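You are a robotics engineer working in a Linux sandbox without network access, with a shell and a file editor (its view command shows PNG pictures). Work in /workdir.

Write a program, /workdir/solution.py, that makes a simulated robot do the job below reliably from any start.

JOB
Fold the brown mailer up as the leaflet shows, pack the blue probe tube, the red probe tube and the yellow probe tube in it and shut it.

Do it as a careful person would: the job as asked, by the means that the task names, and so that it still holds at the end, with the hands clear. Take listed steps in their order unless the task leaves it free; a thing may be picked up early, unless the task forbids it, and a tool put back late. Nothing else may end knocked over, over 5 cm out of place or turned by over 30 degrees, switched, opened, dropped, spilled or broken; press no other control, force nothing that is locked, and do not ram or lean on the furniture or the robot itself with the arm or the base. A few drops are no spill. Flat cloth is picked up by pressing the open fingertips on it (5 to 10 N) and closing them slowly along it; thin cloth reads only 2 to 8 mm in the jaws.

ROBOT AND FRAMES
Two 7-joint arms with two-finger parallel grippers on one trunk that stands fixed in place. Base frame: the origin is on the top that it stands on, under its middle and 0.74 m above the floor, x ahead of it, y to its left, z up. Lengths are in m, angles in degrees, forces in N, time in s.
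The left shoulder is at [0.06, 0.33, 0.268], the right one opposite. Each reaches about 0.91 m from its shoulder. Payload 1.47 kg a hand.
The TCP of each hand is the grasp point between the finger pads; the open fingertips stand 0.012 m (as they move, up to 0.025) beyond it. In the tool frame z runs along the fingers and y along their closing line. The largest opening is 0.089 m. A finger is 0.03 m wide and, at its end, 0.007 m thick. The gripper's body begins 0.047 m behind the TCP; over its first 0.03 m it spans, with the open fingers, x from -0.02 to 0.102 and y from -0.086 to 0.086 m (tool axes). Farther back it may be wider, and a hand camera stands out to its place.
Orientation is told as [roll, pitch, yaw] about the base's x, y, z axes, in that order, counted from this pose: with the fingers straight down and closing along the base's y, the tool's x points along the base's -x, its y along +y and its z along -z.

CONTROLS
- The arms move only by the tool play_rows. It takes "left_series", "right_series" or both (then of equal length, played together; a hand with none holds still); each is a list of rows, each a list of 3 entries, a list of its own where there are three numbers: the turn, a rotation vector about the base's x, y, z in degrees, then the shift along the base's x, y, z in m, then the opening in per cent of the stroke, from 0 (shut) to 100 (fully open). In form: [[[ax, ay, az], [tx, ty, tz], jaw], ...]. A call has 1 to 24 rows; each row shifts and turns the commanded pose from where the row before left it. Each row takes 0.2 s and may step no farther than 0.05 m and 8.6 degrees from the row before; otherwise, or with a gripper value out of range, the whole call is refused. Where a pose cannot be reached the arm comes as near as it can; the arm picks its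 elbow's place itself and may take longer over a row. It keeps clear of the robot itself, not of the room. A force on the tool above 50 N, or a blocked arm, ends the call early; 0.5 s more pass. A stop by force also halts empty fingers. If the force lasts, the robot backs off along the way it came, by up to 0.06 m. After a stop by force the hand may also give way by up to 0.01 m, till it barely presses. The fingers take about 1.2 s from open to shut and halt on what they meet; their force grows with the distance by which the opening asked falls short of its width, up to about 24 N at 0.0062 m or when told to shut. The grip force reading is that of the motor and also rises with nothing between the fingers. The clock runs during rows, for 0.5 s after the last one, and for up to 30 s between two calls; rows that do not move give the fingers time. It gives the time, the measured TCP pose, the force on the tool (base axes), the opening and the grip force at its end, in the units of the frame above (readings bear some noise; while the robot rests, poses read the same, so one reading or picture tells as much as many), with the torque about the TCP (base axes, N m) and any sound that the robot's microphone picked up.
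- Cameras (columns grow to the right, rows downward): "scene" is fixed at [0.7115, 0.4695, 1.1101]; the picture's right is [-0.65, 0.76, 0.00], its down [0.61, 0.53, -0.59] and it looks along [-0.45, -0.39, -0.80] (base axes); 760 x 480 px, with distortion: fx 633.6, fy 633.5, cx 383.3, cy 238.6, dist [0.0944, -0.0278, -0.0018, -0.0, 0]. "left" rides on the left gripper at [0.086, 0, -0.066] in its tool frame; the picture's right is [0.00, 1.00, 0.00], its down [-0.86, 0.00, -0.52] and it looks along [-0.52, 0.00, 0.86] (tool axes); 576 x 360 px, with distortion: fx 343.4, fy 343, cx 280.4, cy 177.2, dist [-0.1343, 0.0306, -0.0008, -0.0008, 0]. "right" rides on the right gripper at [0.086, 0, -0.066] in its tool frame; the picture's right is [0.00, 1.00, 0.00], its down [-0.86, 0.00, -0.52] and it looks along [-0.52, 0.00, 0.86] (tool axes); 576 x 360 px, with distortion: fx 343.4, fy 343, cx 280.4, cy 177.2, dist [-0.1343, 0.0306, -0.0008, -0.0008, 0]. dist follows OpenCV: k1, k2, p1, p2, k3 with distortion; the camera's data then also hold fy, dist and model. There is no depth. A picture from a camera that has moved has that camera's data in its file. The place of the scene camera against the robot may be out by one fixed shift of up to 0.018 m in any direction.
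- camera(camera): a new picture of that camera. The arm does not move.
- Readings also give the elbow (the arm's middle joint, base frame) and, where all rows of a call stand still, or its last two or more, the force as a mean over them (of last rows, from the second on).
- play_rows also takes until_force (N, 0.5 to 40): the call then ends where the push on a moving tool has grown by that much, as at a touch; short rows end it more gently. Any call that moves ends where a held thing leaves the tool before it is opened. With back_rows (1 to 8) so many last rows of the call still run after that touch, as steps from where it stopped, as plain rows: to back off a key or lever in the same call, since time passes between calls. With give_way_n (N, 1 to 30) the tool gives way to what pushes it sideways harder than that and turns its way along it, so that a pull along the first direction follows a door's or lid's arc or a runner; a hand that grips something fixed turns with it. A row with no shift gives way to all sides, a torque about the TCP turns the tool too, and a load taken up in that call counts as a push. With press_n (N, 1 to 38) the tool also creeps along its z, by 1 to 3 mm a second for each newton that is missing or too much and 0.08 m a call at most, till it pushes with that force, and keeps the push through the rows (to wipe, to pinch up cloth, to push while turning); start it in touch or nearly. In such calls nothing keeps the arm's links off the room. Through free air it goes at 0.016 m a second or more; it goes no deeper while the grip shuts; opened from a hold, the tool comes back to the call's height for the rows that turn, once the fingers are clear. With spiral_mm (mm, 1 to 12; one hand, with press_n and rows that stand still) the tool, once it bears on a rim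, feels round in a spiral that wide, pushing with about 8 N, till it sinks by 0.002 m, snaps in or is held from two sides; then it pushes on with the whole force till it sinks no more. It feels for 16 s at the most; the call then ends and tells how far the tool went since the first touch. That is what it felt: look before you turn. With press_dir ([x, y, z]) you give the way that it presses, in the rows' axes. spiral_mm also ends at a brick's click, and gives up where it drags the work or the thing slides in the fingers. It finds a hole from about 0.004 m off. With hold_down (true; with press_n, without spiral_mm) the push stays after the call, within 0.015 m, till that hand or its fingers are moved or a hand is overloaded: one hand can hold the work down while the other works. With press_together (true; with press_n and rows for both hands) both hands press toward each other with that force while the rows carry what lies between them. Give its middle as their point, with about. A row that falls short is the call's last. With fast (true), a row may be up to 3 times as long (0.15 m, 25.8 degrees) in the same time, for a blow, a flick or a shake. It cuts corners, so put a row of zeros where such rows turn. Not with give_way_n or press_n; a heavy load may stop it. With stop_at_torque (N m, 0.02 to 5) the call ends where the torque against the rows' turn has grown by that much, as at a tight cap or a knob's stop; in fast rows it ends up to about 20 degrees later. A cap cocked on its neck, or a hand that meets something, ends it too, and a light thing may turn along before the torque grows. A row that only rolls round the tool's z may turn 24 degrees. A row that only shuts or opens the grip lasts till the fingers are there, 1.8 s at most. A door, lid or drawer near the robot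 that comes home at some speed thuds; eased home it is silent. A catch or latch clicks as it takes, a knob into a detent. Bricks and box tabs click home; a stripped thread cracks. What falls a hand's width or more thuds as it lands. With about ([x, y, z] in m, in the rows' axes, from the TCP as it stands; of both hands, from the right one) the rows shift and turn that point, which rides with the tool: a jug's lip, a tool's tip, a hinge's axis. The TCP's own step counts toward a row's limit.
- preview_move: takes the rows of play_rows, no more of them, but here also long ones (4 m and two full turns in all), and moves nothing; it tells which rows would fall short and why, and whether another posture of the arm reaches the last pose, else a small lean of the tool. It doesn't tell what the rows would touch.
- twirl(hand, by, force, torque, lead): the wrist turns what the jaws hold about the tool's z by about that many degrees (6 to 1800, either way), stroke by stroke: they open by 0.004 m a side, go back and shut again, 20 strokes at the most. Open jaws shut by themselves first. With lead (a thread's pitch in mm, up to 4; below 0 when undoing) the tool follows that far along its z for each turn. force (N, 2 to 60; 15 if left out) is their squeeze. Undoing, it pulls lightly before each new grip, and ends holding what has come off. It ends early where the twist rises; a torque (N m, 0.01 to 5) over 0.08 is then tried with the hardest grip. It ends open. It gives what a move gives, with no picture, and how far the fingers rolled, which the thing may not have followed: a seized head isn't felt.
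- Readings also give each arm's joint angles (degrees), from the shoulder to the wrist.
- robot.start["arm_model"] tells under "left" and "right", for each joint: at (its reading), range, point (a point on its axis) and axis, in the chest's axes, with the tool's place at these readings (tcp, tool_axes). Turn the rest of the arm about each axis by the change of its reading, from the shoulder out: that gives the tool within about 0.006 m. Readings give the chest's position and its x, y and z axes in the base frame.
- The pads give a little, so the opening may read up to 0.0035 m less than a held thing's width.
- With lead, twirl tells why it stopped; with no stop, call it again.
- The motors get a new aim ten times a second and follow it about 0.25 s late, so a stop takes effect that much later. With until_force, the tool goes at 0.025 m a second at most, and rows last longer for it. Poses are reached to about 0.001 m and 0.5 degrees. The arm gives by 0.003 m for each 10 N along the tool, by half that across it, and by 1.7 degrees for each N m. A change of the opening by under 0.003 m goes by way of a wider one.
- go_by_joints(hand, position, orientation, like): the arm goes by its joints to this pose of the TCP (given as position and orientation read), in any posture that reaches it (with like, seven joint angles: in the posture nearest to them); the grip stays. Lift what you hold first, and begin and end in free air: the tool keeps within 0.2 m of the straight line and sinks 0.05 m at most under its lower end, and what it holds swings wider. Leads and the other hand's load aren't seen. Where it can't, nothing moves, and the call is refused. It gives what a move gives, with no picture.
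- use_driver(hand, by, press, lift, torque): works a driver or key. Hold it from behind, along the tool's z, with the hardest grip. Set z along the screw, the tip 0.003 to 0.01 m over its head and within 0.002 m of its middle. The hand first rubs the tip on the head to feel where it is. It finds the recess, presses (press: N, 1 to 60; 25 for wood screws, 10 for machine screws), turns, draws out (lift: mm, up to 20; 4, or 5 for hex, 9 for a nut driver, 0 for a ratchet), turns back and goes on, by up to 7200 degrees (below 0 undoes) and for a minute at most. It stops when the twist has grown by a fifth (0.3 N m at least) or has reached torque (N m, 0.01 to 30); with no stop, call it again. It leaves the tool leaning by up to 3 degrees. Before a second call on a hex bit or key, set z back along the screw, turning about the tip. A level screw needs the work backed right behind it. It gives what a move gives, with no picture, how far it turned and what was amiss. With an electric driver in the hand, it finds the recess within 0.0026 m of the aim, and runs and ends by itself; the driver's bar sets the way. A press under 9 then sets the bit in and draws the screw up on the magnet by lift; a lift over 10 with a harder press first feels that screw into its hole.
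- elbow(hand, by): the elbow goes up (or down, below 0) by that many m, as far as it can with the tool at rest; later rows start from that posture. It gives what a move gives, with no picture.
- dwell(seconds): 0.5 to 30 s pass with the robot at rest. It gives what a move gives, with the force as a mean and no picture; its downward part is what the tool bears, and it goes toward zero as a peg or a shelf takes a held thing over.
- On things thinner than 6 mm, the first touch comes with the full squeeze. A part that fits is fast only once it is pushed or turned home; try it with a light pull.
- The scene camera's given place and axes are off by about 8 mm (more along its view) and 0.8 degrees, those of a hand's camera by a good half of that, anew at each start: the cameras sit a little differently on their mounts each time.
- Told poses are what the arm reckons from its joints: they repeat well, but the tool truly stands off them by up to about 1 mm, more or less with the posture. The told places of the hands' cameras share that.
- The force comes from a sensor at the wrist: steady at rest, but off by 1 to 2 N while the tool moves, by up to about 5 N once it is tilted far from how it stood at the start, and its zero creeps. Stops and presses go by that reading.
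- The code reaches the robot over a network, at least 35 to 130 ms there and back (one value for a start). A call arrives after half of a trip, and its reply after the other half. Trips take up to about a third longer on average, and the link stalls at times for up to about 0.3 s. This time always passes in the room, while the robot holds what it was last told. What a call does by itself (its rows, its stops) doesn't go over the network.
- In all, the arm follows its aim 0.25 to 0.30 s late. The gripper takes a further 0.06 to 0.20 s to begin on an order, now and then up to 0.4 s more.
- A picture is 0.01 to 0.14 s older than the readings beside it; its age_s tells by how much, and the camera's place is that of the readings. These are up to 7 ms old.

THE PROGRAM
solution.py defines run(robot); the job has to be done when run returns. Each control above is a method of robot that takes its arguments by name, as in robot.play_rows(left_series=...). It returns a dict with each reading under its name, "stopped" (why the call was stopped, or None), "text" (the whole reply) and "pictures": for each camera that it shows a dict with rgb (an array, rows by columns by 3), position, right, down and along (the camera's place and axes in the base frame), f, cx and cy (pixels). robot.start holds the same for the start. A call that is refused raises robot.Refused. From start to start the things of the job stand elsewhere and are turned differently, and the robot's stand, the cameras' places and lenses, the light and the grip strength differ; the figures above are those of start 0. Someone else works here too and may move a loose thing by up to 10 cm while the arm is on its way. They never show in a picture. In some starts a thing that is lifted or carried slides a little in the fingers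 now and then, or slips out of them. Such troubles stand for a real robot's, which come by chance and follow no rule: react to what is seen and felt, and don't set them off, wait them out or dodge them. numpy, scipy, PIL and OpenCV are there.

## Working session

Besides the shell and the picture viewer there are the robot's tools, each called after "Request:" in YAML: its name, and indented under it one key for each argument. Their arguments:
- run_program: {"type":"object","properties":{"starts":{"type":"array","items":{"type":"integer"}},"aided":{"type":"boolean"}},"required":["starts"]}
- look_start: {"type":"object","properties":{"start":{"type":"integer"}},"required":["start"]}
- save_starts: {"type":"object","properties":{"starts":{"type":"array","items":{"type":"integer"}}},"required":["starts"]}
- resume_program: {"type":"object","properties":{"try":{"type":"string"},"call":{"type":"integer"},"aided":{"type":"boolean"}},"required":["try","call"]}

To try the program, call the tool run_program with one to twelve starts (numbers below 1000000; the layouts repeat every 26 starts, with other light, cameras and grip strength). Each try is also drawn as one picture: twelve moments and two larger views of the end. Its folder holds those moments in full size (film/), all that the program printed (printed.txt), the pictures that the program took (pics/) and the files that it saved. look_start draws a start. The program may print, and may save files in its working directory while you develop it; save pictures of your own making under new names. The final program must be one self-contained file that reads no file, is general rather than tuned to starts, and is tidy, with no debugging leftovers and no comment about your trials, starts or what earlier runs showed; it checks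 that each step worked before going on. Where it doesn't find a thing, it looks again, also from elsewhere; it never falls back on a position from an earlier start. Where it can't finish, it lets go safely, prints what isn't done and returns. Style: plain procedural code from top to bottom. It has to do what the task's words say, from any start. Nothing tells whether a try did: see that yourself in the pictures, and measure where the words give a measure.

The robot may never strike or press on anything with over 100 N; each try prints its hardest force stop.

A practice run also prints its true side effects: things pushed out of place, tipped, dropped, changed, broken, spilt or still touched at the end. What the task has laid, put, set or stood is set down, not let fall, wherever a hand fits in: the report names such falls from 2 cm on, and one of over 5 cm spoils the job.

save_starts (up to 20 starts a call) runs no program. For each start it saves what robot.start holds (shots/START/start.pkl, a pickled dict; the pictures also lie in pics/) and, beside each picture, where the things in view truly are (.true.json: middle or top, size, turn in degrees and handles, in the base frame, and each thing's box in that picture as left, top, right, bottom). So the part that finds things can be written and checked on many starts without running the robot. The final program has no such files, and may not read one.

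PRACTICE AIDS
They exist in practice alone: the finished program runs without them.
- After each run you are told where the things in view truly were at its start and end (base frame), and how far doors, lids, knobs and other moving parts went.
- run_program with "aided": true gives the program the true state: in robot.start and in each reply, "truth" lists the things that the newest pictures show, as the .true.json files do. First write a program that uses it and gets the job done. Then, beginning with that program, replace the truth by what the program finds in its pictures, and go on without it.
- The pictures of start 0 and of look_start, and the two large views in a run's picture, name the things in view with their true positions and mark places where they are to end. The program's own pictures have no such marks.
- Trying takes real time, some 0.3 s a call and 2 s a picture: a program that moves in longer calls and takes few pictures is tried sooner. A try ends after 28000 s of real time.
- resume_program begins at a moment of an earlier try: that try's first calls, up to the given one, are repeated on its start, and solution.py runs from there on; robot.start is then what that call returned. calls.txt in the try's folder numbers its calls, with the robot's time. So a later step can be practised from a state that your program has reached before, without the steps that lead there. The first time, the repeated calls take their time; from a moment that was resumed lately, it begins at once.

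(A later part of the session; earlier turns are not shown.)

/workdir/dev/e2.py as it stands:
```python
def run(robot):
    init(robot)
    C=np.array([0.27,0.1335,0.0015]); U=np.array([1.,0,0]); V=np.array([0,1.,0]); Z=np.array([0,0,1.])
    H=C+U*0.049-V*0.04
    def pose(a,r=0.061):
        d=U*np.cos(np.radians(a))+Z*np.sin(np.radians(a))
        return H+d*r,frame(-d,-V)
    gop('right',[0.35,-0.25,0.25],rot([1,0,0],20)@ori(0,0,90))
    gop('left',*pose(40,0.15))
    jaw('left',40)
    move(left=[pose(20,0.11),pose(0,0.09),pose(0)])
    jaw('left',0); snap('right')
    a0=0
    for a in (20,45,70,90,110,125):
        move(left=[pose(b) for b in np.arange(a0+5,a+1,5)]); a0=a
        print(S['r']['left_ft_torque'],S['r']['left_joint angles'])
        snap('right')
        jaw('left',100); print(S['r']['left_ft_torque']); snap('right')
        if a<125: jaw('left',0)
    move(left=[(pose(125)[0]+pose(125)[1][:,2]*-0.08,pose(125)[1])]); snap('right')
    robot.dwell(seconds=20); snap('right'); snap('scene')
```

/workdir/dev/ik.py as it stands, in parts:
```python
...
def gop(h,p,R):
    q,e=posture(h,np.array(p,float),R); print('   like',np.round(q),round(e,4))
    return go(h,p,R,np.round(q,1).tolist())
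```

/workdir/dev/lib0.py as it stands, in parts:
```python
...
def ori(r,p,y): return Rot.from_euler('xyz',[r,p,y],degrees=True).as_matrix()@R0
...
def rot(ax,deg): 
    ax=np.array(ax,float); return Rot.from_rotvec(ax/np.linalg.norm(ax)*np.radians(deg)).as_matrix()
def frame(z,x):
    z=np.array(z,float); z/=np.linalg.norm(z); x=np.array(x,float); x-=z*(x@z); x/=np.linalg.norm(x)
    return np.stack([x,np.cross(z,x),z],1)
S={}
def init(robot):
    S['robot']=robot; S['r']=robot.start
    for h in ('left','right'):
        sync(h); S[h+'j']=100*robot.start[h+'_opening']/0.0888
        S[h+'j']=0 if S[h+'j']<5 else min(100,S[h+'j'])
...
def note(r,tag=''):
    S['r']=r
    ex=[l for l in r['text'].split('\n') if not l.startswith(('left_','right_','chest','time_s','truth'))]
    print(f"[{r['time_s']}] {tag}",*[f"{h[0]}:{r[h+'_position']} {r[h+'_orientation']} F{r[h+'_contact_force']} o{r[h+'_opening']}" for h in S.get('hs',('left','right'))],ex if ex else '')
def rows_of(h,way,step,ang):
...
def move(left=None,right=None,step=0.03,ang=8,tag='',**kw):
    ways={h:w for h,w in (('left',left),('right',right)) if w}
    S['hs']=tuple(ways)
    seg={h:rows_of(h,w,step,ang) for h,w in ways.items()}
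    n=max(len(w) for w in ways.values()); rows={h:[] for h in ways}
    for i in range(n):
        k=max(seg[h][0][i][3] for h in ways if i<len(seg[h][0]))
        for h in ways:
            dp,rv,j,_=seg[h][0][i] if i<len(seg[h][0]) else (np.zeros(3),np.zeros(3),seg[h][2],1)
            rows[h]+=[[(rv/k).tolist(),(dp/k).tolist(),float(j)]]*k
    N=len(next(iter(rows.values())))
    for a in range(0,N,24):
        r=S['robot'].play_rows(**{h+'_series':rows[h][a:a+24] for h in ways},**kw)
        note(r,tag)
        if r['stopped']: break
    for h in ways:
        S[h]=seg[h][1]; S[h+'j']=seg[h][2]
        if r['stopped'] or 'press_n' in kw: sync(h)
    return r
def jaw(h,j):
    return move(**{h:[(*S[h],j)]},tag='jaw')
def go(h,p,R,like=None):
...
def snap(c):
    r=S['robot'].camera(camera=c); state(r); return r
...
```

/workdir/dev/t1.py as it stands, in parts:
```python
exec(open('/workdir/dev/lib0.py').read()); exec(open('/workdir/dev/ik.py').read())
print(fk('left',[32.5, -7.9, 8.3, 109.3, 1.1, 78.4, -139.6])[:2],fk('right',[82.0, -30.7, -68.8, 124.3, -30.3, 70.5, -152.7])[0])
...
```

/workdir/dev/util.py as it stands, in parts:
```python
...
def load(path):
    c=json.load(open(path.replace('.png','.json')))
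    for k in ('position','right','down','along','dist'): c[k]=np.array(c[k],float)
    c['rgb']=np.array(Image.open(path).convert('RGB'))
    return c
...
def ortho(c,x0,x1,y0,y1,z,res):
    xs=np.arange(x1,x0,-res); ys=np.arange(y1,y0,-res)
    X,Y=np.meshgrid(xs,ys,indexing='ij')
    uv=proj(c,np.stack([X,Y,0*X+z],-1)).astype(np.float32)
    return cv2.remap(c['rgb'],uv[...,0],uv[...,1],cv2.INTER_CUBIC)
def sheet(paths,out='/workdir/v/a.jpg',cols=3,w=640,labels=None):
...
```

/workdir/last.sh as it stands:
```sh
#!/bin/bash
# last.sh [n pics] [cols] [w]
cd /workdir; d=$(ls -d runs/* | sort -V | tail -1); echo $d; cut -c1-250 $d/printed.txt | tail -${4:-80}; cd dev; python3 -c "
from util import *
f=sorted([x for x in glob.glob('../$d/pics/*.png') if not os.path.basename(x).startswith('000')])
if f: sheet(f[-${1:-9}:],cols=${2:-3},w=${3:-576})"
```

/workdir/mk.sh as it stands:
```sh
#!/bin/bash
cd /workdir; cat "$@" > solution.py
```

```bash
cd /workdir; ./last.sh 6
```

```text
runs/006_start5
   like [  5. -37.  -3. 148.  19.  69.  85.] 0.0
[5.4] go r:[0.3503, -0.2503, 0.2499] [0.2, -19.9, 89.7] F[-0.4, -0.3, -0.3] o0.0888 
   q [3.4, -36.7, -2.0, 147.6, 20.0, 69.6, 85.1] elbow [-0.073, -0.3401, 0.5339]
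   like [ 20.  42.   4.  84.  16. 101. -70.] 0.0
[7.8] go l:[0.4337, 0.0932, 0.0976] [49.9, -0.1, 90.1] F[0.1, -0.4, -0.2] o0.0888 
   q [18.7, 42.2, 5.0, 84.0, 15.0, 100.5, -69.7] elbow [0.2821, 0.2499, 0.45]
[9.4] jaw l:[0.4336, 0.0932, 0.0977] [49.9, 0.0, 90.1] F[0.2, -0.2, -0.3] o0.036 
[11.3]  l:[0.4091, 0.0952, 0.0077] [86.6, 0.0, 90.0] F[1.0, -0.4, -0.1] o0.036 ['left hand out of reach, approached as far as the arm can: row 6 (row 6: the arm is stretched; short by 0.007 m']
[12.7] jaw l:[0.4093, 0.0952, 0.0079] [86.6, 0.0, 90.1] F[0.8, -0.2, 0.0] o0.0 
     M [0.27, 0.134, 0.002] yaw 90.0 tilt 0
[14.3]  l:[0.4052, 0.095, 0.029] [66.7, -0.1, 90.0] F[0.2, -0.2, -0.2] o0.0 
[0.0, 0.07, -0.03] [1.9, 64.3, 29.5, 73.9, 2.8, 107.3, -58.8]
     M [0.27, 0.134, 0.002] yaw 90.0 tilt 0
[16.4] jaw l:[0.4052, 0.0953, 0.0285] [66.8, -0.1, 90.0] F[0.5, -0.1, 0.0] o0.0883 
[-0.01, 0.05, -0.01]
     M [0.27, 0.134, 0.002] yaw 90.0 tilt 0
[18.5] jaw l:[0.4052, 0.0953, 0.0285] [66.8, -0.1, 90.0] F[0.3, 0.0, -0.3] o0.0 
[20.1]  l:[0.3917, 0.0957, 0.0505] [41.7, -0.1, 89.8] F[0.2, -0.4, -0.1] o0.0 
[0.05, 0.04, -0.05] [-3.0, 37.8, 32.9, 105.7, 0.3, 78.7, -59.5]
     M [0.27, 0.134, 0.002] yaw 90.0 tilt 0
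[22.2] jaw l:[0.391, 0.095, 0.0513] [41.7, -0.1, 89.8] F[0.4, 0.1, -0.1] o0.0888 
[-0.02, 0.06, 0.0]
     M [0.27, 0.134, 0.002] yaw 90.0 tilt 0
[24.2] jaw l:[0.391, 0.095, 0.0511] [41.7, -0.1, 89.8] F[0.3, 0.2, -0.1] o0.0 
[25.9]  l:[0.3688, 0.0951, 0.0652] [16.6, 0.0, 90.0] F[0.3, 0.1, -0.1] o0.0 
[-0.02, 0.05, 0.0] [-4.6, 12.9, 37.8, 132.6, 1.5, 51.0, -57.6]
     M [0.27, 0.134, 0.002] yaw 90.0 tilt 0
[28.6] jaw l:[0.3692, 0.0951, 0.0652] [16.6, 0.0, 89.9] F[0.1, 0.1, -0.2] o0.0888 
[-0.01, 0.02, 0.0]
     M [0.27, 0.134, 0.002] yaw 90.0 tilt 0
[30.6] jaw l:[0.3692, 0.0951, 0.065] [16.6, 0.0, 89.9] F[0.0, -0.1, -0.1] o0.0 
[32.2]  l:[0.3482, 0.0945, 0.0686] [-3.5, -0.1, 90.1] F[0.1, 0.1, -0.1] o0.0 
[-0.01, 0.02, 0.01] [-1.2, -3.3, 41.8, 151.0, -0.3, 28.9, -49.1]
     M [0.27, 0.134, 0.002] yaw 90.0 tilt 0
[34.3] jaw l:[0.3485, 0.0947, 0.0693] [-3.5, -0.1, 90.1] F[0.0, -0.2, -0.1] o0.0888 
[0.03, 0.0, 0.0]
     M [0.27, 0.134, 0.002] yaw 90.0 tilt 0
[36.4] jaw l:[0.3484, 0.0947, 0.0692] [-3.5, -0.1, 90.1] F[0.0, 0.1, -0.1] o0.0 
[37.8]  l:[0.3278, 0.0948, 0.0649] [-23.4, -0.1, 90.2] F[0.0, 0.0, -0.3] o0.0 
[0.02, -0.01, 0.0] [-13.9, -16.1, 61.9, 164.2, -23.3, 8.6, -18.2]
     M [0.27, 0.134, 0.002] yaw 90.0 tilt 0
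[39.9] jaw l:[0.3275, 0.0948, 0.065] [-23.4, -0.1, 90.2] F[-0.1, -0.1, -0.2] o0.0888 
[0.01, -0.01, 0.0]
     M [0.27, 0.134, 0.002] yaw 90.0 tilt 0
[42.0] jaw l:[0.3275, 0.0948, 0.0649] [-23.4, -0.1, 90.2] F[0.0, -0.2, 0.0] o0.0 
[43.9]  l:[0.3136, 0.095, 0.0577] [-38.2, 0.1, 90.0] F[-0.3, -0.3, -0.6] o0.0 
[0.04, -0.07, 0.03] [1.2, -9.7, 50.2, 161.5, -90.3, 21.9, 48.0]
     M [0.27, 0.134, 0.002] yaw 90.0 tilt 0
[45.9] jaw l:[0.3133, 0.0949, 0.0577] [-38.1, 0.1, 89.9] F[-0.2, 0.0, 0.1] o0.0888 
[0.01, 0.0, 0.01]
     M [0.27, 0.134, 0.002] yaw 90.0 tilt 0
[47.2]  l:[0.2673, 0.0944, 0.1235] [-38.2, 0.1, 90.0] F[0.1, -0.1, -0.3] o0.0888 
     M [0.27, 0.134, 0.002] yaw 90.0 tilt 0
     M [0.27, 0.134, 0.002] yaw 90.0 tilt 0
     M [0.27, 0.134, 0.002] yaw 90.0 tilt 0
```

```bash
cd /workdir; python3 - <<'EOF'
s=open('dev/e2.py').read()
s=s.replace("move(left=[pose(20,0.11),pose(0,0.09),pose(0)])","move(left=[pose(25,0.11),pose(25)])")
s=s.replace("jaw('left',40)","").replace("r=0.061","r=0.056").replace("a0=0","a0=25").replace("(20,45,70,90,110,125)","(30,60,90,110,125)")
s=s.replace("print(S['r']['left_ft_torque']); ","")
open('dev/e2.py','w').write(s)
s=open('dev/lib0.py').read()
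s=s.replace("        if r['stopped']: break","        if 'short' in r['text'] or 'out of reach' in r['text']: r['stopped']='short'\n        if r['stopped']: break")
s=s.replace("return move(**{h:[(*S[h],j)]},tag='jaw')","S['q']=1; r=move(**{h:[(*S[h],j)]},tag='jaw'); S['q']=0; return r")
s=s.replace("""    print(f"[{r['time_s']}] {tag}",*[f"{h[0]}:""","""    if ex or not S.get('q'): print(f"[{r['time_s']}] {tag}",*[f"{h[0]}:""")
open('dev/lib0.py','w').write(s)
EOF
./mk.sh dev/lib0.py dev/ik.py dev/e2.py
```

```text
(no output)
```

Request:
run_program:
  starts: [5]
  aided: true

```text
start 5: the program ran to its end; ended at 60 s after 34 calls; force stops 0; side effects: none; picture: runs/007_start5/film.png
truly, at the start (base frame, m): brown mailer middle [0.27, 0.134, 0.002], turned 90.0 degrees; blue probe tube middle [0.093, -0.12, 0.009], turned -179.0 degrees; red probe tube middle [0.178, -0.173, 0.009], turned 173.0 degrees; yellow probe tube middle [0.231, -0.255, 0.009], turned 178.0 degrees; brown mailer front wall middle [0.348, 0.133, 0.002], turned to -0.0 degrees (shut 90.0, open 0.0); brown mailer left front ear middle [0.347, -0.004, 0.002], turned to -0.0 degrees (shut 90.0, open 0.0); brown mailer right front ear middle [0.347, 0.271, 0.002], turned to -0.0 degrees (shut 90.0, open 0.0); brown mailer left outer wall middle [0.27, -0.015, 0.002], turned to -0.0 degrees (shut 90.0, open 0.0); brown mailer left wall top middle [0.27, -0.048, 0.002], turned to 0.0 degrees (shut 90.0, open 0.0); brown mailer left inner wall middle [0.27, -0.08, 0.002], turned to 0.0 degrees (shut 90.0, open 0.0); brown mailer right outer wall middle [0.27, 0.283, 0.002], turned to -0.0 degrees (shut 90.0, open 0.0); brown mailer back wall middle [0.191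, 0.134, 0.002], turned to -0.0 degrees (shut 90.0, open 0.0); brown mailer left back ear middle [0.193, -0.004, 0.002], turned to 0.0 degrees (shut 90.0, open 0.0); brown mailer right wall top middle [0.27, 0.315, 0.002], turned to 0.0 degrees (shut 90.0, open 0.0); brown mailer right inner wall middle [0.27, 0.347, 0.002], turned to 0.0 degrees (shut 90.0, open 0.0); brown mailer lid middle [0.115, 0.134, 0.002], turned to -0.0 degrees (shut 90.0, open 0.0)
truly, at the end (base frame, m): brown mailer middle [0.235, 0.133, 0.002], turned 90.0 degrees; blue probe tube middle [0.092, -0.12, 0.009], turned -179.0 degrees; brown mailer inside top [0.231, 0.133, 0.003], turned 90.0 degrees; red probe tube middle [0.178, -0.173, 0.009], turned 173.0 degrees; yellow probe tube middle [0.231, -0.255, 0.009], turned 178.0 degrees; brown mailer front wall middle [0.313, 0.133, 0.004], turned to 4.0 degrees (shut 90.0, open 0.0); brown mailer back wall middle [0.156, 0.133, 0.002], turned to 0.2 degrees (shut 90.0, open 0.0); brown mailer left outer wall middle [0.234, -0.016, 0.002], turned to -0.0 degrees (shut 90.0, open 0.0); brown mailer left front ear middle [0.311, -0.004, 0.004], turned to -0.0 degrees (shut 90.0, open 0.0); brown mailer left back ear middle [0.157, -0.004, 0.002], turned to 0.0 degrees (shut 90.0, open 0.0); brown mailer left wall top middle [0.234, -0.049, 0.002], turned to 0.0 degrees (shut 90.0, open 0.0); brown mailer lid middle [0.079, 0.134, 0.002], turned to 0.3 degrees (shut 90.0, open 0.0); brown mailer left inner wall middle [0.234, -0.081, 0.002], turned to 0.0 degrees (shut 90.0, open 0.0); brown mailer left lid wing middle [0.079, 0.004, 0.002], turned to 0.2 degrees (shut 90.0, open 0.0); brown mailer right outer wall middle [0.235, 0.282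, 0.002], turned to 0.0 degrees (shut 90.0, open 0.0); brown mailer right front ear middle [0.312, 0.27, 0.004], turned to -0.0 degrees (shut 90.0, open 0.0)
truly, parts that move: brown mailer front wall turns from 90 (shut) to 0 (open) degrees: -0 at the start, -0 to 17.8 on the way, 4 at the end; brown mailer left front ear turns from 90 (shut) to 0 (open) degrees: -0 at the start, -0 to -0 on the way, -0 at the end; brown mailer right front ear turns from 90 (shut) to 0 (open) degrees: -0 at the start, -0 to -0 on the way, -0 at the end; brown mailer left outer wall turns from 90 (shut) to 0 (open) degrees: -0 at the start, -0 to 0.1 on the way, -0 at the end; brown mailer left wall top turns from 90 (shut) to 0 (open) degrees: 0 at the start, 0 to 0 on the way, 0 at the end; brown mailer left inner wall turns from 90 (shut) to 0 (open) degrees: 0 at the start, 0 to 0 on the way, 0 at the end; brown mailer right outer wall turns from 90 (shut) to 0 (open) degrees: -0 at the start, -0 to -0 on the way, 0 at the end; brown mailer back wall turns from 90 (shut) to 0 (open) degrees: -0 at the start, -0 to 5.1 on the way, 0.2 at the end
   like [  5. -37.  -3. 148.  19.  69.  85.] 0.0
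[5.4] go r:[0.3503, -0.2503, 0.2499] [0.2, -19.9, 89.7] F[-0.4, -0.3, -0.3] o0.0888 
   q [3.4, -36.7, -2.0, 147.6, 20.0, 69.6, 85.1] elbow [-0.073, -0.3401, 0.5339]
   like [ 20.  42.   4.  84.  16. 101. -70.] 0.0
[7.8] go l:[0.4337, 0.0933, 0.0979] [50.0, 0.0, 90.1] F[-0.3, -1.1, 0.7] o0.0888 
   q [18.7, 42.2, 5.0, 83.9, 15.0, 100.6, -69.7] elbow [0.2821, 0.2499, 0.45]
[9.2]  l:[0.369, 0.0933, 0.0249] [65.1, 0.0, 90.1] F[0.3, -0.1, -0.4] o0.0888 
     M [0.26, 0.134, 0.004] yaw 90.0 tilt 3, back wall=3, front wall=12
[12.3]  l:[0.3676, 0.0932, 0.0299] [60.9, 0.2, 90.1] F[0.6, -0.5, 2.2] o0.0056 
[0.01, 0.54, 0.08] [18.2, 48.2, 7.1, 92.0, 17.4, 97.0, -71.6]
     M [0.26, 0.134, 0.004] yaw 90.0 tilt 2, back wall=2, front wall=18
     M [0.257, 0.134, 0.002] yaw 90.0 tilt 0, front wall=4
[18.7]  l:[0.3467, 0.0939, 0.0502] [30.5, 0.1, 90.0] F[0.5, 0.3, 0.6] o0.0079 
[-0.09, 0.27, 0.0] [23.9, 18.6, 7.3, 125.2, 14.6, 63.5, -68.4]
     M [0.238, 0.133, 0.008] yaw 90.0 tilt 6, back wall=5, front wall=14
     M [0.235, 0.133, 0.002] yaw 90.0 tilt 0, front wall=4
[24.6]  l:[0.3188, 0.0929, 0.0579] [0.1, 0.2, 90.2] F[0.0, 0.0, -0.1] o0.0 
[0.01, 0.0, 0.0] [31.0, -3.0, 11.6, 153.1, 1.6, 29.7, -48.6]
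     M [0.235, 0.133, 0.002] yaw 90.0 tilt 0, front wall=4
     M [0.235, 0.133, 0.002] yaw 90.0 tilt 0, front wall=4
[30.2]  l:[0.2995, 0.0939, 0.0538] [-20.0, 0.1, 90.0] F[-0.1, 0.0, 0.0] o0.0 
[0.02, -0.01, 0.0] [19.2, -9.1, 26.8, 163.8, -45.1, 14.4, -0.8]
     M [0.235, 0.133, 0.002] yaw 90.0 tilt 0, front wall=4
     M [0.235, 0.133, 0.002] yaw 90.0 tilt 0, front wall=4
[35.8]  l:[0.2865, 0.0936, 0.047] [-34.9, 0.0, 89.9] F[-0.4, 0.1, 0.2] o0.0 
[-0.01, -0.01, -0.01] [11.1, -9.0, 43.6, 163.4, -85.0, 22.0, 45.8]
     M [0.235, 0.133, 0.002] yaw 90.0 tilt 0, front wall=4
     M [0.235, 0.133, 0.002] yaw 90.0 tilt 0, front wall=4
[39.2]  l:[0.2408, 0.093, 0.1127] [-35.0, 0.1, 89.8] F[0.1, 0.2, 0.1] o0.0888 
     M [0.235, 0.133, 0.002] yaw 90.0 tilt 0, front wall=4
     M [0.235, 0.133, 0.002] yaw 90.0 tilt 0, front wall=4
     M [0.235, 0.133, 0.002] yaw 90.0 tilt 0, front wall=4
```

```bash
cd /workdir; cat > dev/e3.py <<'EOF'
def run(robot):
    init(robot)
    C=np.array([0.27,0.1335,0.0015]); U=np.array([1.,0,0]); V=np.array([0,1.,0]); Z=np.array([0,0,1.])
    H=C+U*0.049+V*0.04
    dd=lambda a:U*np.cos(np.radians(a))+Z*np.sin(np.radians(a))
    def pose(a,r=0.046):
        e=np.interp(a,[60,150],[25,65])
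        R=frame(-dd(e)-V*0.3,Z)
        return H+dd(a)*r+dd(a-90)*0.0015-R@[0.015,0,0.025],R
    Rr=rot([1,0,0],40)@ori(0,0,0)
    p=C+V*-0.0+U*-0.028
    gop('left',pose(0,0.10)[0]+Z*0.1,pose(0)[1])
    gop('right',p+Z*0.12-Rr[:,2]*0.025,Rr)
    jaw('right',0); jaw('left',0)
    move(right=[(p-Rr[:,2]*0.025+Z*0.015,Rr)])
    move(right=[(p-Rr[:,2]*0.025-Z*0.005,Rr)],step=0.004,until_force=4)
    move(right=[(S['right'][0]-Z*0.004,Rr)],step=0.004)
    snap('scene')
    move(left=[pose(0,0.09),pose(-25,0.08),pose(-25,0.05)])
    a0=-25
    for a in (10,20,40,60,90,110,130,150):
        move(left=[pose(b) for b in np.arange(a0+5,a+1,5)]); a0=a
        snap('left')
        if a>=40:
            move(left=[pose(b) for b in np.arange(a-10,a-61,-10)]); a0=a-60
            snap('left')
    robot.dwell(seconds=20); snap('left'); snap('scene')
EOF
./mk.sh dev/lib0.py dev/ik.py dev/e3.py
```

```text
(no output)
```

Request:
run_program:
  starts: [5]
  aided: true

```text
start 5: the program ran to its end; ended at 76 s after 40 calls; force stops 0; side effects: mailer is still touched; mailer front is still touched; picture: runs/008_start5/film.png
truly, at the start (base frame, m): brown mailer middle [0.27, 0.134, 0.002], turned 90.0 degrees; blue probe tube middle [0.093, -0.12, 0.009], turned -179.0 degrees; red probe tube middle [0.178, -0.173, 0.009], turned 173.0 degrees; yellow probe tube middle [0.231, -0.255, 0.009], turned 178.0 degrees; brown mailer front wall middle [0.348, 0.133, 0.002], turned to -0.0 degrees (shut 90.0, open 0.0); brown mailer left front ear middle [0.347, -0.004, 0.002], turned to -0.0 degrees (shut 90.0, open 0.0); brown mailer right front ear middle [0.347, 0.271, 0.002], turned to -0.0 degrees (shut 90.0, open 0.0); brown mailer left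 outer wall middle [0.27, -0.015, 0.002], turned to -0.0 degrees (shut 90.0, open 0.0); brown mailer left wall top middle [0.27, -0.048, 0.002], turned to 0.0 degrees (shut 90.0, open 0.0); brown mailer left inner wall middle [0.27, -0.08, 0.002], turned to 0.0 degrees (shut 90.0, open 0.0); brown mailer right outer wall middle [0.27, 0.283, 0.002], turned to -0.0 degrees (shut 90.0, open 0.0); brown mailer back wall middle [0.191, 0.134, 0.002], turned to -0.0 degrees (shut 90.0, open 0.0); brown mailer left back ear middle [0.193, -0.004, 0.002], turned to 0.0 degrees (shut 90.0, open 0.0); brown mailer right wall top middle [0.27, 0.315, 0.002], turned to 0.0 degrees (shut 90.0, open 0.0); brown mailer right inner wall middle [0.27, 0.347, 0.002], turned to 0.0 degrees (shut 90.0, open 0.0); brown mailer lid middle [0.115, 0.134, 0.002], turned to -0.0 degrees (shut 90.0, open 0.0)
truly, at the end (base frame, m): brown mailer middle [0.261, 0.137, 0.002], turned 95.0 degrees; blue probe tube middle [0.093, -0.12, 0.009], turned -179.0 degrees; brown mailer inside top [0.257, 0.137, 0.003], turned 95.0 degrees; red probe tube middle [0.178, -0.173, 0.009], turned 173.0 degrees; yellow probe tube middle [0.231, -0.255, 0.009], turned 178.0 degrees; brown mailer front wall middle [0.318, 0.142, 0.03], turned to 74.4 degrees (shut 90.0, open 0.0); brown mailer back wall middle [0.183, 0.131, 0.002], turned to 0.1 degrees (shut 90.0, open 0.0); brown mailer right front ear middle [0.306, 0.279, 0.029], turned to -0.1 degrees (shut 90.0, open 0.0); brown mailer left back ear middle [0.196, -0.006, 0.002], turned to 0.2 degrees (shut 90.0, open 0.0); brown mailer left outer wall middle [0.274, -0.011, 0.002], turned to 0.1 degrees (shut 90.0, open 0.0); brown mailer lid middle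 [0.106, 0.124, 0.002], turned to -0.1 degrees (shut 90.0, open 0.0); brown mailer left front ear middle [0.329, 0.006, 0.029], turned to -0.1 degrees (shut 90.0, open 0.0); brown mailer right outer wall middle [0.248, 0.286, 0.002], turned to 0.1 degrees (shut 90.0, open 0.0); brown mailer right back ear middle [0.173, 0.268, 0.002], turned to 0.1 degrees (shut 90.0, open 0.0); brown mailer left wall top middle [0.276, -0.044, 0.002], turned to -0.0 degrees (shut 90.0, open 0.0); brown mailer left lid wing middle [0.117, -0.005, 0.002], turned to 0.1 degrees (shut 90.0, open 0.0)
truly, parts that move: brown mailer front wall turns from 90 (shut) to 0 (open) degrees: -0 at the start, -0 to 133.4 on the way, 74.4 at the end; brown mailer left front ear turns from 90 (shut) to 0 (open) degrees: -0 at the start, -0.1 to -0 on the way, -0.1 at the end; brown mailer right front ear turns from 90 (shut) to 0 (open) degrees: -0 at the start, -0.1 to -0 on the way, -0.1 at the end; brown mailer left outer wall turns from 90 (shut) to 0 (open) degrees: -0 at the start, -0 to 1.8 on the way, 0.1 at the end; brown mailer left wall top turns from 90 (shut) to 0 (open) degrees: 0 at the start, 0 to 0 on the way, -0 at the end; brown mailer left inner wall turns from 90 (shut) to 0 (open) degrees: 0 at the start, 0 to 0 on the way, -0 at the end; brown mailer right outer wall turns from 90 (shut) to 0 (open) degrees: -0 at the start, -0 to 1.7 on the way, 0.1 at the end; brown mailer back wall turns from 90 (shut) to 0 (open) degrees: -0 at the start, -0 to 12.1 on the way, 0.1 at the end
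4, 0.002] yaw 90.0 tilt 0
[18.9]  l:[0.3907, 0.1827, -0.0244] [0.2, 66.1, 18.6] F[0.3, 0.1, 0.6] o0.0 
[20.9]  l:[0.3918, 0.1831, 0.0042] [0.2, 66.1, 18.6] F[0.7, 0.3, -2.0] o0.0 
     M [0.27, 0.135, 0.004] yaw 90.0 tilt 3, back wall=3, front wall=6
[22.0]  l:[0.3909, 0.1831, 0.0122] [0.2, 66.1, 18.6] F[1.9, 1.4, -3.3] o0.0 
     M [0.27, 0.135, 0.006] yaw 90.0 tilt 5, back wall=5, front wall=8, left outer wall=0
[23.4]  l:[0.3838, 0.1829, 0.0257] [0.1, 66.1, 18.5] F[4.6, 0.2, -4.0] o0.0 
     M [0.269, 0.135, 0.009] yaw 90.0 tilt 8, back wall=8, front wall=14, left outer wall=1, right outer wall=1
[25.3]  l:[0.3892, 0.1828, -0.0187] [0.3, 66.2, 18.6] F[0.2, -0.1, -0.1] o0.0 
     M [0.27, 0.135, 0.002] yaw 90.0 tilt 0, front wall=1, left outer wall=1, right outer wall=1
[29.2]  l:[0.3746, 0.1841, 0.0366] [0.2, 65.6, 18.8] F[7.9, 1.0, -5.2] o0.0 
     M [0.267, 0.137, 0.012] yaw 91.0 tilt 12, back wall=12, front wall=19, left outer wall=2, right outer wall=2
[31.1]  l:[0.3926, 0.1825, -0.0031] [0.2, 66.2, 18.6] F[0.2, -0.1, -0.5] o0.0 
     M [0.27, 0.137, 0.002] yaw 90.0 tilt 0, front wall=6, left outer wall=1, right outer wall=1
[35.4]  l:[0.3527, 0.1855, 0.0507] [0.2, 53.3, 21.5] F[7.9, 2.0, -3.0] o0.0 
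     M [0.266, 0.139, 0.009] yaw 92.0 tilt 8, back wall=8, front wall=62, left outer wall=2, right outer wall=2
[37.2]  l:[0.3876, 0.1823, 0.0198] [-0.2, 66.0, 18.5] F[0.2, 0.0, 0.0] o0.0 
     M [0.269, 0.137, 0.002] yaw 91.0 tilt 0, front wall=29, left outer wall=1, right outer wall=1
[41.1]  l:[0.3339, 0.1854, 0.0533] [-0.2, 45.4, 24.1] F[4.7, 0.9, 2.7] o0.0 
     M [0.261, 0.137, 0.002] yaw 94.0 tilt 0, front wall=91
[43.0]  l:[0.3772, 0.1821, 0.0321] [0.2, 66.0, 18.6] F[0.1, 0.0, 0.1] o0.0 
     M [0.262, 0.137, 0.002] yaw 94.0 tilt 0, front wall=44
[47.1]  l:[0.3177, 0.1862, 0.0503] [-0.3, 37.1, 28.3] F[4.4, -1.8, 3.8] o0.0 
     M [0.261, 0.137, 0.002] yaw 95.0 tilt 0, front wall=111, left outer wall=0
[48.9]  l:[0.3639, 0.1827, 0.0428] [-0.3, 61.8, 19.0] F[0.5, 0.0, 0.0] o0.0 
     M [0.261, 0.137, 0.002] yaw 95.0 tilt 0, front wall=57, left outer wall=0
[52.8]  l:[0.3035, 0.1884, 0.0422] [-0.3, 30.0, 35.5] F[3.9, -1.0, 3.3] o0.0 
     M [0.261, 0.137, 0.002] yaw 95.0 tilt 0, front wall=133
[54.7]  l:[0.3485, 0.1838, 0.0497] [-0.2, 53.7, 20.9] F[0.7, -0.2, -1.0] o0.0 
     M [0.261, 0.137, 0.002] yaw 95.0 tilt 0, front wall=74
     M [0.261, 0.137, 0.002] yaw 95.0 tilt 0, front wall=74
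     M [0.261, 0.137, 0.002] yaw 95.0 tilt 0, front wall=74
```

```bash
cd /workdir; cat >> dev/lib0.py <<'EOF'
Z=np.array([0,0,1.])
def tbox(r=None):
    r=r or S['r']
    for t in r['truth']:
        if t['name']=='brown mailer':
            a=np.radians(t['yaw']); V=np.array([np.cos(a),np.sin(a),0])
            return np.array([*t['centre'][:2],0.0015]),np.cross(V,Z),V
EOF
cat > dev/e4.py <<'EOF'
def run(robot):
    init(robot); S['q']=1
    C,U,V=tbox()
    H=C+U*0.049+V*0.04
    dd=lambda a:U*np.cos(np.radians(a))+Z*np.sin(np.radians(a))
    def pose(a,r=0.046):
        e=np.interp(a,[60,150],[25,65])
        R=frame(-dd(e)-V*0.3,Z)
        return H+dd(a)*r+dd(a-90)*0.0015-R@[0.015,0,0.025],R
    move(left=[pose(60)]); snap('left')
    Rr=rot(U,40)@ori(0,0,5); p=C-U*0.036
    move(right=[(S['right'][0]+Z*0.02,Rr),(p-Rr[:,2]*0.025+Z*0.015,Rr)])
    move(right=[(p-Rr[:,2]*0.025-Z*0.005,Rr)],step=0.004,until_force=4)
    move(right=[(S['right'][0]-Z*0.005,Rr)],step=0.004)
    a0=60
    for a,t in ((133,0),(133,0),(133,30),(145,0),(155,0),(165,0),(165,10),(172,0),(180,0)):
        move(left=[pose(b) for b in np.linspace(a0,a,12)]); a0=a
        if t: robot.dwell(seconds=t)
        print(a,t,S['r']['left_contact_force'],S['r']['right_contact_force']); snap('left')
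        move(left=[pose(b) for b in np.linspace(a,a-85,10)]); a0=a-85
        snap('left')
    robot.dwell(seconds=30); snap('left'); snap('scene')
EOF
./mk.sh dev/lib0.py dev/ik.py dev/e4.py
```

```text
(no output)
```

Request:
resume_program:
  try: "runs/008_start5"
  call: 40
  aided: true

```text
start 5: the program ran to its end; ended at 203 s after 46 calls; force stops 1, the hardest at 50 N; side effects: mailer is still touched; picture: runs/009_start5/film.png
truly, at the start (base frame, m): brown mailer middle [0.27, 0.134, 0.002], turned 90.0 degrees; blue probe tube middle [0.093, -0.12, 0.009], turned -179.0 degrees; red probe tube middle [0.178, -0.173, 0.009], turned 173.0 degrees; yellow probe tube middle [0.231, -0.255, 0.009], turned 178.0 degrees; brown mailer front wall middle [0.348, 0.133, 0.002], turned to -0.0 degrees (shut 90.0, open 0.0); brown mailer left front ear middle [0.347, -0.004, 0.002], turned to -0.0 degrees (shut 90.0, open 0.0); brown mailer right front ear middle [0.347, 0.271, 0.002], turned to -0.0 degrees (shut 90.0, open 0.0); brown mailer left outer wall middle [0.27, -0.015, 0.002], turned to -0.0 degrees (shut 90.0, open 0.0); brown mailer left wall top middle [0.27, -0.048, 0.002], turned to 0.0 degrees (shut 90.0, open 0.0); brown mailer left inner wall middle [0.27, -0.08, 0.002], turned to 0.0 degrees (shut 90.0, open 0.0); brown mailer right outer wall middle [0.27, 0.283, 0.002], turned to -0.0 degrees (shut 90.0, open 0.0); brown mailer back wall middle [0.191, 0.134, 0.002], turned to -0.0 degrees (shut 90.0, open 0.0); brown mailer left back ear middle [0.193, -0.004, 0.002], turned to 0.0 degrees (shut 90.0, open 0.0); brown mailer right wall top middle [0.27, 0.315, 0.002], turned to 0.0 degrees (shut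 90.0, open 0.0); brown mailer right inner wall middle [0.27, 0.347, 0.002], turned to 0.0 degrees (shut 90.0, open 0.0); brown mailer lid middle [0.115, 0.134, 0.002], turned to -0.0 degrees (shut 90.0, open 0.0)
truly, at the end (base frame, m): brown mailer middle [0.215, 0.143, 0.002], turned 106.0 degrees; blue probe tube middle [0.093, -0.12, 0.009], turned -179.0 degrees; brown mailer inside top [0.212, 0.142, 0.003], turned 106.0 degrees; red probe tube middle [0.178, -0.173, 0.009], turned 173.0 degrees; yellow probe tube middle [0.231, -0.255, 0.009], turned 178.0 degrees; brown mailer front wall middle [0.268, 0.158, 0.03], turned to 78.9 degrees (shut 90.0, open 0.0); brown mailer back wall middle [0.14, 0.122, 0.002], turned to 0.0 degrees (shut 90.0, open 0.0); brown mailer left front ear middle [0.306, 0.026, 0.029], turned to -1.3 degrees (shut 90.0, open 0.0); brown mailer left outer wall middle [0.256, 0.0, 0.002], turned to 0.0 degrees (shut 90.0, open 0.0); brown mailer left back ear middle [0.179, -0.01, 0.002], turned to 0.5 degrees (shut 90.0, open 0.0); brown mailer right front ear middle [0.231, 0.29, 0.029], turned to -1.3 degrees (shut 90.0, open 0.0); brown mailer left wall top middle [0.265, -0.032, 0.002], turned to -0.0 degrees (shut 90.0, open 0.0); brown mailer lid middle [0.066, 0.101, 0.002], turned to -0.0 degrees (shut 90.0, open 0.0); brown mailer right outer wall middle [0.175, 0.287, 0.002], turned to 0.0 degrees (shut 90.0, open 0.0); brown mailer right back ear middle [0.104, 0.254, 0.002], turned to 0.2 degrees (shut 90.0, open 0.0); brown mailer left inner wall middle [0.274, -0.062, 0.002], turned to -0.0 degrees (shut 90.0, open 0.0)
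truly, parts that move: brown mailer front wall turns from 90 (shut) to 0 (open) degrees: -0 at the start, -0 to 140.2 on the way, 78.9 at the end; brown mailer left front ear turns from 90 (shut) to 0 (open) degrees: -0 at the start, -9.4 to -0 on the way, -1.3 at the end; brown mailer right front ear turns from 90 (shut) to 0 (open) degrees: -0 at the start, -9.4 to -0 on the way, -1.3 at the end; brown mailer left outer wall turns from 90 (shut) to 0 (open) degrees: -0 at the start, -0 to 1.8 on the way, 0 at the end; brown mailer left wall top turns from 90 (shut) to 0 (open) degrees: 0 at the start, -0.1 to 0 on the way, -0 at the end; brown mailer left inner wall turns from 90 (shut) to 0 (open) degrees: 0 at the start, 0 to 0 on the way, -0 at the end; brown mailer right outer wall turns from 90 (shut) to 0 (open) degrees: -0 at the start, -0 to 1.7 on the way, 0 at the end; brown mailer back wall turns from 90 (shut) to 0 (open) degrees: -0 at the start, -0 to 12.1 on the way, 0 at the end
: the force on the tool passed its limit at 50 N (the readings are from after the']
     M [0.249, 0.141, 0.002] yaw 97.0 tilt 0, front wall=131, left back ear=0, left front ear=-1, left outer wall=0, right front ear=-1
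[141.8]  l:[0.2844, 0.1944, 0.0318] [-0.2, 30.1, 40.3] F[2.9, 0.4, 10.4] o0.0 ['stops so far: 1, the hardest at 50 N']
165 0 [2.9, 0.4, 10.4] [-0.8, -0.6, 2.2]
     M [0.237, 0.143, 0.002] yaw 99.0 tilt 0, front wall=135, left back ear=0, left front ear=-2, right front ear=-2
[144.5]  l:[0.3418, 0.1951, 0.0461] [0.2, 57.8, 25.1] F[0.2, 0.2, 0.1] o0.0 ['stops so far: 1, the hardest at 50 N']
     M [0.23, 0.143, 0.002] yaw 101.0 tilt 0, front wall=79, left back ear=0, left front ear=-1, right front ear=-1
[147.6]  l:[0.283, 0.1946, 0.0291] [0.0, 29.6, 40.5] F[2.4, 1.3, 2.4] o0.0 ['stops so far: 1, the hardest at 50 N']
165 10 [2.4, 1.3, 2.4] [-1.0, -1.3, 2.4]
     M [0.221, 0.143, 0.002] yaw 104.0 tilt 0, front wall=96, left back ear=0, left front ear=-1, right front ear=-1
[160.8]  l:[0.3414, 0.1945, 0.046] [0.2, 58.0, 24.9] F[-0.3, -0.4, 0.2] o0.0 ['stops so far: 1, the hardest at 50 N']
     M [0.219, 0.143, 0.002] yaw 104.0 tilt 0, front wall=79, left back ear=0, left front ear=-1, right front ear=-1
[163.9]  l:[0.2823, 0.1942, 0.0281] [0.2, 29.5, 40.5] F[-1.6, 0.8, 17.5] o0.0 ['stops so far: 1, the hardest at 50 N']
172 0 [-1.6, 0.8, 17.5] [-1.3, -1.4, 2.7]
     M [0.217, 0.143, 0.002] yaw 105.0 tilt 0, front wall=81, left back ear=0, left front ear=-1, right front ear=-1
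[166.6]  l:[0.3354, 0.1943, 0.049] [-0.3, 54.7, 25.3] F[-0.4, -0.3, 0.2] o0.0 ['stops so far: 1, the hardest at 50 N']
     M [0.216, 0.143, 0.002] yaw 106.0 tilt 0, front wall=79, left back ear=0, left front ear=-1, right front ear=-1
[169.7]  l:[0.282, 0.1947, 0.0282] [0.0, 29.7, 40.1] F[-7.2, 2.4, 39.6] o0.0 ['stops so far: 1, the hardest at 50 N']
180 0 [-7.2, 2.4, 39.6] [-1.4, -0.4, 1.7]
     M [0.216, 0.143, 0.002] yaw 106.0 tilt 0, front wall=79, left back ear=0, left front ear=-1, right front ear=-1
[172.3]  l:[0.3297, 0.1946, 0.05] [-0.2, 51.5, 26.2] F[-0.1, -0.4, -0.1] o0.0 ['stops so far: 1, the hardest at 50 N']
     M [0.215, 0.143, 0.002] yaw 106.0 tilt 0, front wall=79, left back ear=0, left front ear=-1, right front ear=-1
     M [0.215, 0.143, 0.002] yaw 106.0 tilt 0, front wall=79, left back ear=0, left front ear=-1, right front ear=-1
     M [0.215, 0.143, 0.002] yaw 106.0 tilt 0, front wall=79, left back ear=0, left front ear=-1, right front ear=-1
```

```bash
cd /workdir; ./last.sh 2 2 760 200 | head -36 | cut -c1-200
```

```text
runs/009_start5
     M [0.261, 0.137, 0.002] yaw 95.0 tilt 0, front wall=67
[78.9]  r:[0.227, 0.1155, 0.0251] [39.5, 0.0, 4.9] F[-0.1, -0.1, 0.5] o0.0 ['stopped in row 4 (right hand): the force on the tool changed by as much as was asked; the commanded pose now l']
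133 0 [4.5, 0.7, 1.0] [-1.9, -2.9, 10.1]
     M [0.261, 0.139, 0.002] yaw 95.0 tilt 0, front wall=130
     M [0.261, 0.139, 0.002] yaw 95.0 tilt 0, front wall=70
133 0 [2.6, -0.6, 2.9] [-1.2, -2.6, 8.9]
     M [0.26, 0.139, 0.002] yaw 95.0 tilt 0, front wall=130
     M [0.26, 0.139, 0.002] yaw 95.0 tilt 0, front wall=72
133 30 [2.5, 0.7, 1.8] [-1.8, -2.5, 9.4]
     M [0.259, 0.14, 0.002] yaw 96.0 tilt 0, front wall=128
     M [0.259, 0.14, 0.002] yaw 96.0 tilt 0, front wall=74
145 0 [4.6, -0.6, 4.4] [-1.7, -1.9, 8.5]
     M [0.258, 0.14, 0.002] yaw 96.0 tilt 0, front wall=136, left back ear=0, left front ear=-2, right front ear=-2
     M [0.258, 0.14, 0.002] yaw 96.0 tilt 0, front wall=76, left back ear=0, left front ear=-1, right front ear=-1
155 0 [5.1, -0.9, 12.2] [-1.1, -1.4, 7.9]
     M [0.257, 0.141, 0.002] yaw 96.0 tilt 0, front wall=140, left back ear=0, left front ear=-9, right front ear=-9
[138.0]  l:[0.2908, 0.1936, 0.0425] [-0.1, 29.8, 39.8] F[1.2, -0.1, 3.7] o0.0 ['stops so far: 1, the hardest at 50 N', 'stopped in row 3 (right hand): the force on the tool passed its limit at 50 N (t
     M [0.249, 0.141, 0.002] yaw 97.0 tilt 0, front wall=131, left back ear=0, left front ear=-1, left outer wall=0, right front ear=-1
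[141.8]  l:[0.2844, 0.1944, 0.0318] [-0.2, 30.1, 40.3] F[2.9, 0.4, 10.4] o0.0 ['stops so far: 1, the hardest at 50 N']
165 0 [2.9, 0.4, 10.4] [-0.8, -0.6, 2.2]
     M [0.237, 0.143, 0.002] yaw 99.0 tilt 0, front wall=135, left back ear=0, left front ear=-2, right front ear=-2
[144.5]  l:[0.3418, 0.1951, 0.0461] [0.2, 57.8, 25.1] F[0.2, 0.2, 0.1] o0.0 ['stops so far: 1, the hardest at 50 N']
     M [0.23, 0.143, 0.002] yaw 101.0 tilt 0, front wall=79, left back ear=0, left front ear=-1, right front ear=-1
[147.6]  l:[0.283, 0.1946, 0.0291] [0.0, 29.6, 40.5] F[2.4, 1.3, 2.4] o0.0 ['stops so far: 1, the hardest at 50 N']
165 10 [2.4, 1.3, 2.4] [-1.0, -1.3, 2.4]
     M [0.221, 0.143, 0.002] yaw 104.0 tilt 0, front wall=96, left back ear=0, left front ear=-1, right front ear=-1
[160.8]  l:[0.3414, 0.1945, 0.046] [0.2, 58.0, 24.9] F[-0.3, -0.4, 0.2] o0.0 ['stops so far: 1, the hardest at 50 N']
     M [0.219, 0.143, 0.002] yaw 104.0 tilt 0, front wall=79, left back ear=0, left front ear=-1, right front ear=-1
[163.9]  l:[0.2823, 0.1942, 0.0281] [0.2, 29.5, 40.5] F[-1.6, 0.8, 17.5] o0.0 ['stops so far: 1, the hardest at 50 N']
172 0 [-1.6, 0.8, 17.5] [-1.3, -1.4, 2.7]
     M [0.217, 0.143, 0.002] yaw 105.0 tilt 0, front wall=81, left back ear=0, left front ear=-1, right front ear=-1
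[166.6]  l:[0.3354, 0.1943, 0.049] [-0.3, 54.7, 25.3] F[-0.4, -0.3, 0.2] o0.0 ['stops so far: 1, the hardest at 50 N']
     M [0.216, 0.143, 0.002] yaw 106.0 tilt 0, front wall=79, left back ear=0, left front ear=-1, right front ear=-1
[169.7]  l:[0.282, 0.1947, 0.0282] [0.0, 29.7, 40.1] F[-7.2, 2.4, 39.6] o0.0 ['stops so far: 1, the hardest at 50 N']
180 0 [-7.2, 2.4, 39.6] [-1.4, -0.4, 1.7]
```

```bash
cd /workdir/dev; cat > o2.py <<'EOF'
from util import *
ims=[]
for s in range(26):
    c=load(f'/workdir/shots/{s}/pics/000_scene.png')
    o=ortho(c,-0.25,0.55,-0.7,0.7,0.0,0.003)
    im=Image.fromarray(o); d=ImageDraw.Draw(im)
    for x in (0,0.3,0.35,0.4,0.45):
        r=(0.55-x)/0.003; d.line([(0,r),(500,r)],fill=(255,255,0) if x in(0,0.4) else (90,90,255),width=1)
    for y in (-0.5,-0.4,0,0.4,0.5):
        r=(0.7-y)/0.003; d.line([(r,0),(r,500)],fill=(255,255,0),width=1)
    ims.append(np.array(im))
sheet(ims,cols=5,w=440)
EOF
python3 o2.py
```

```text
(no output)
```

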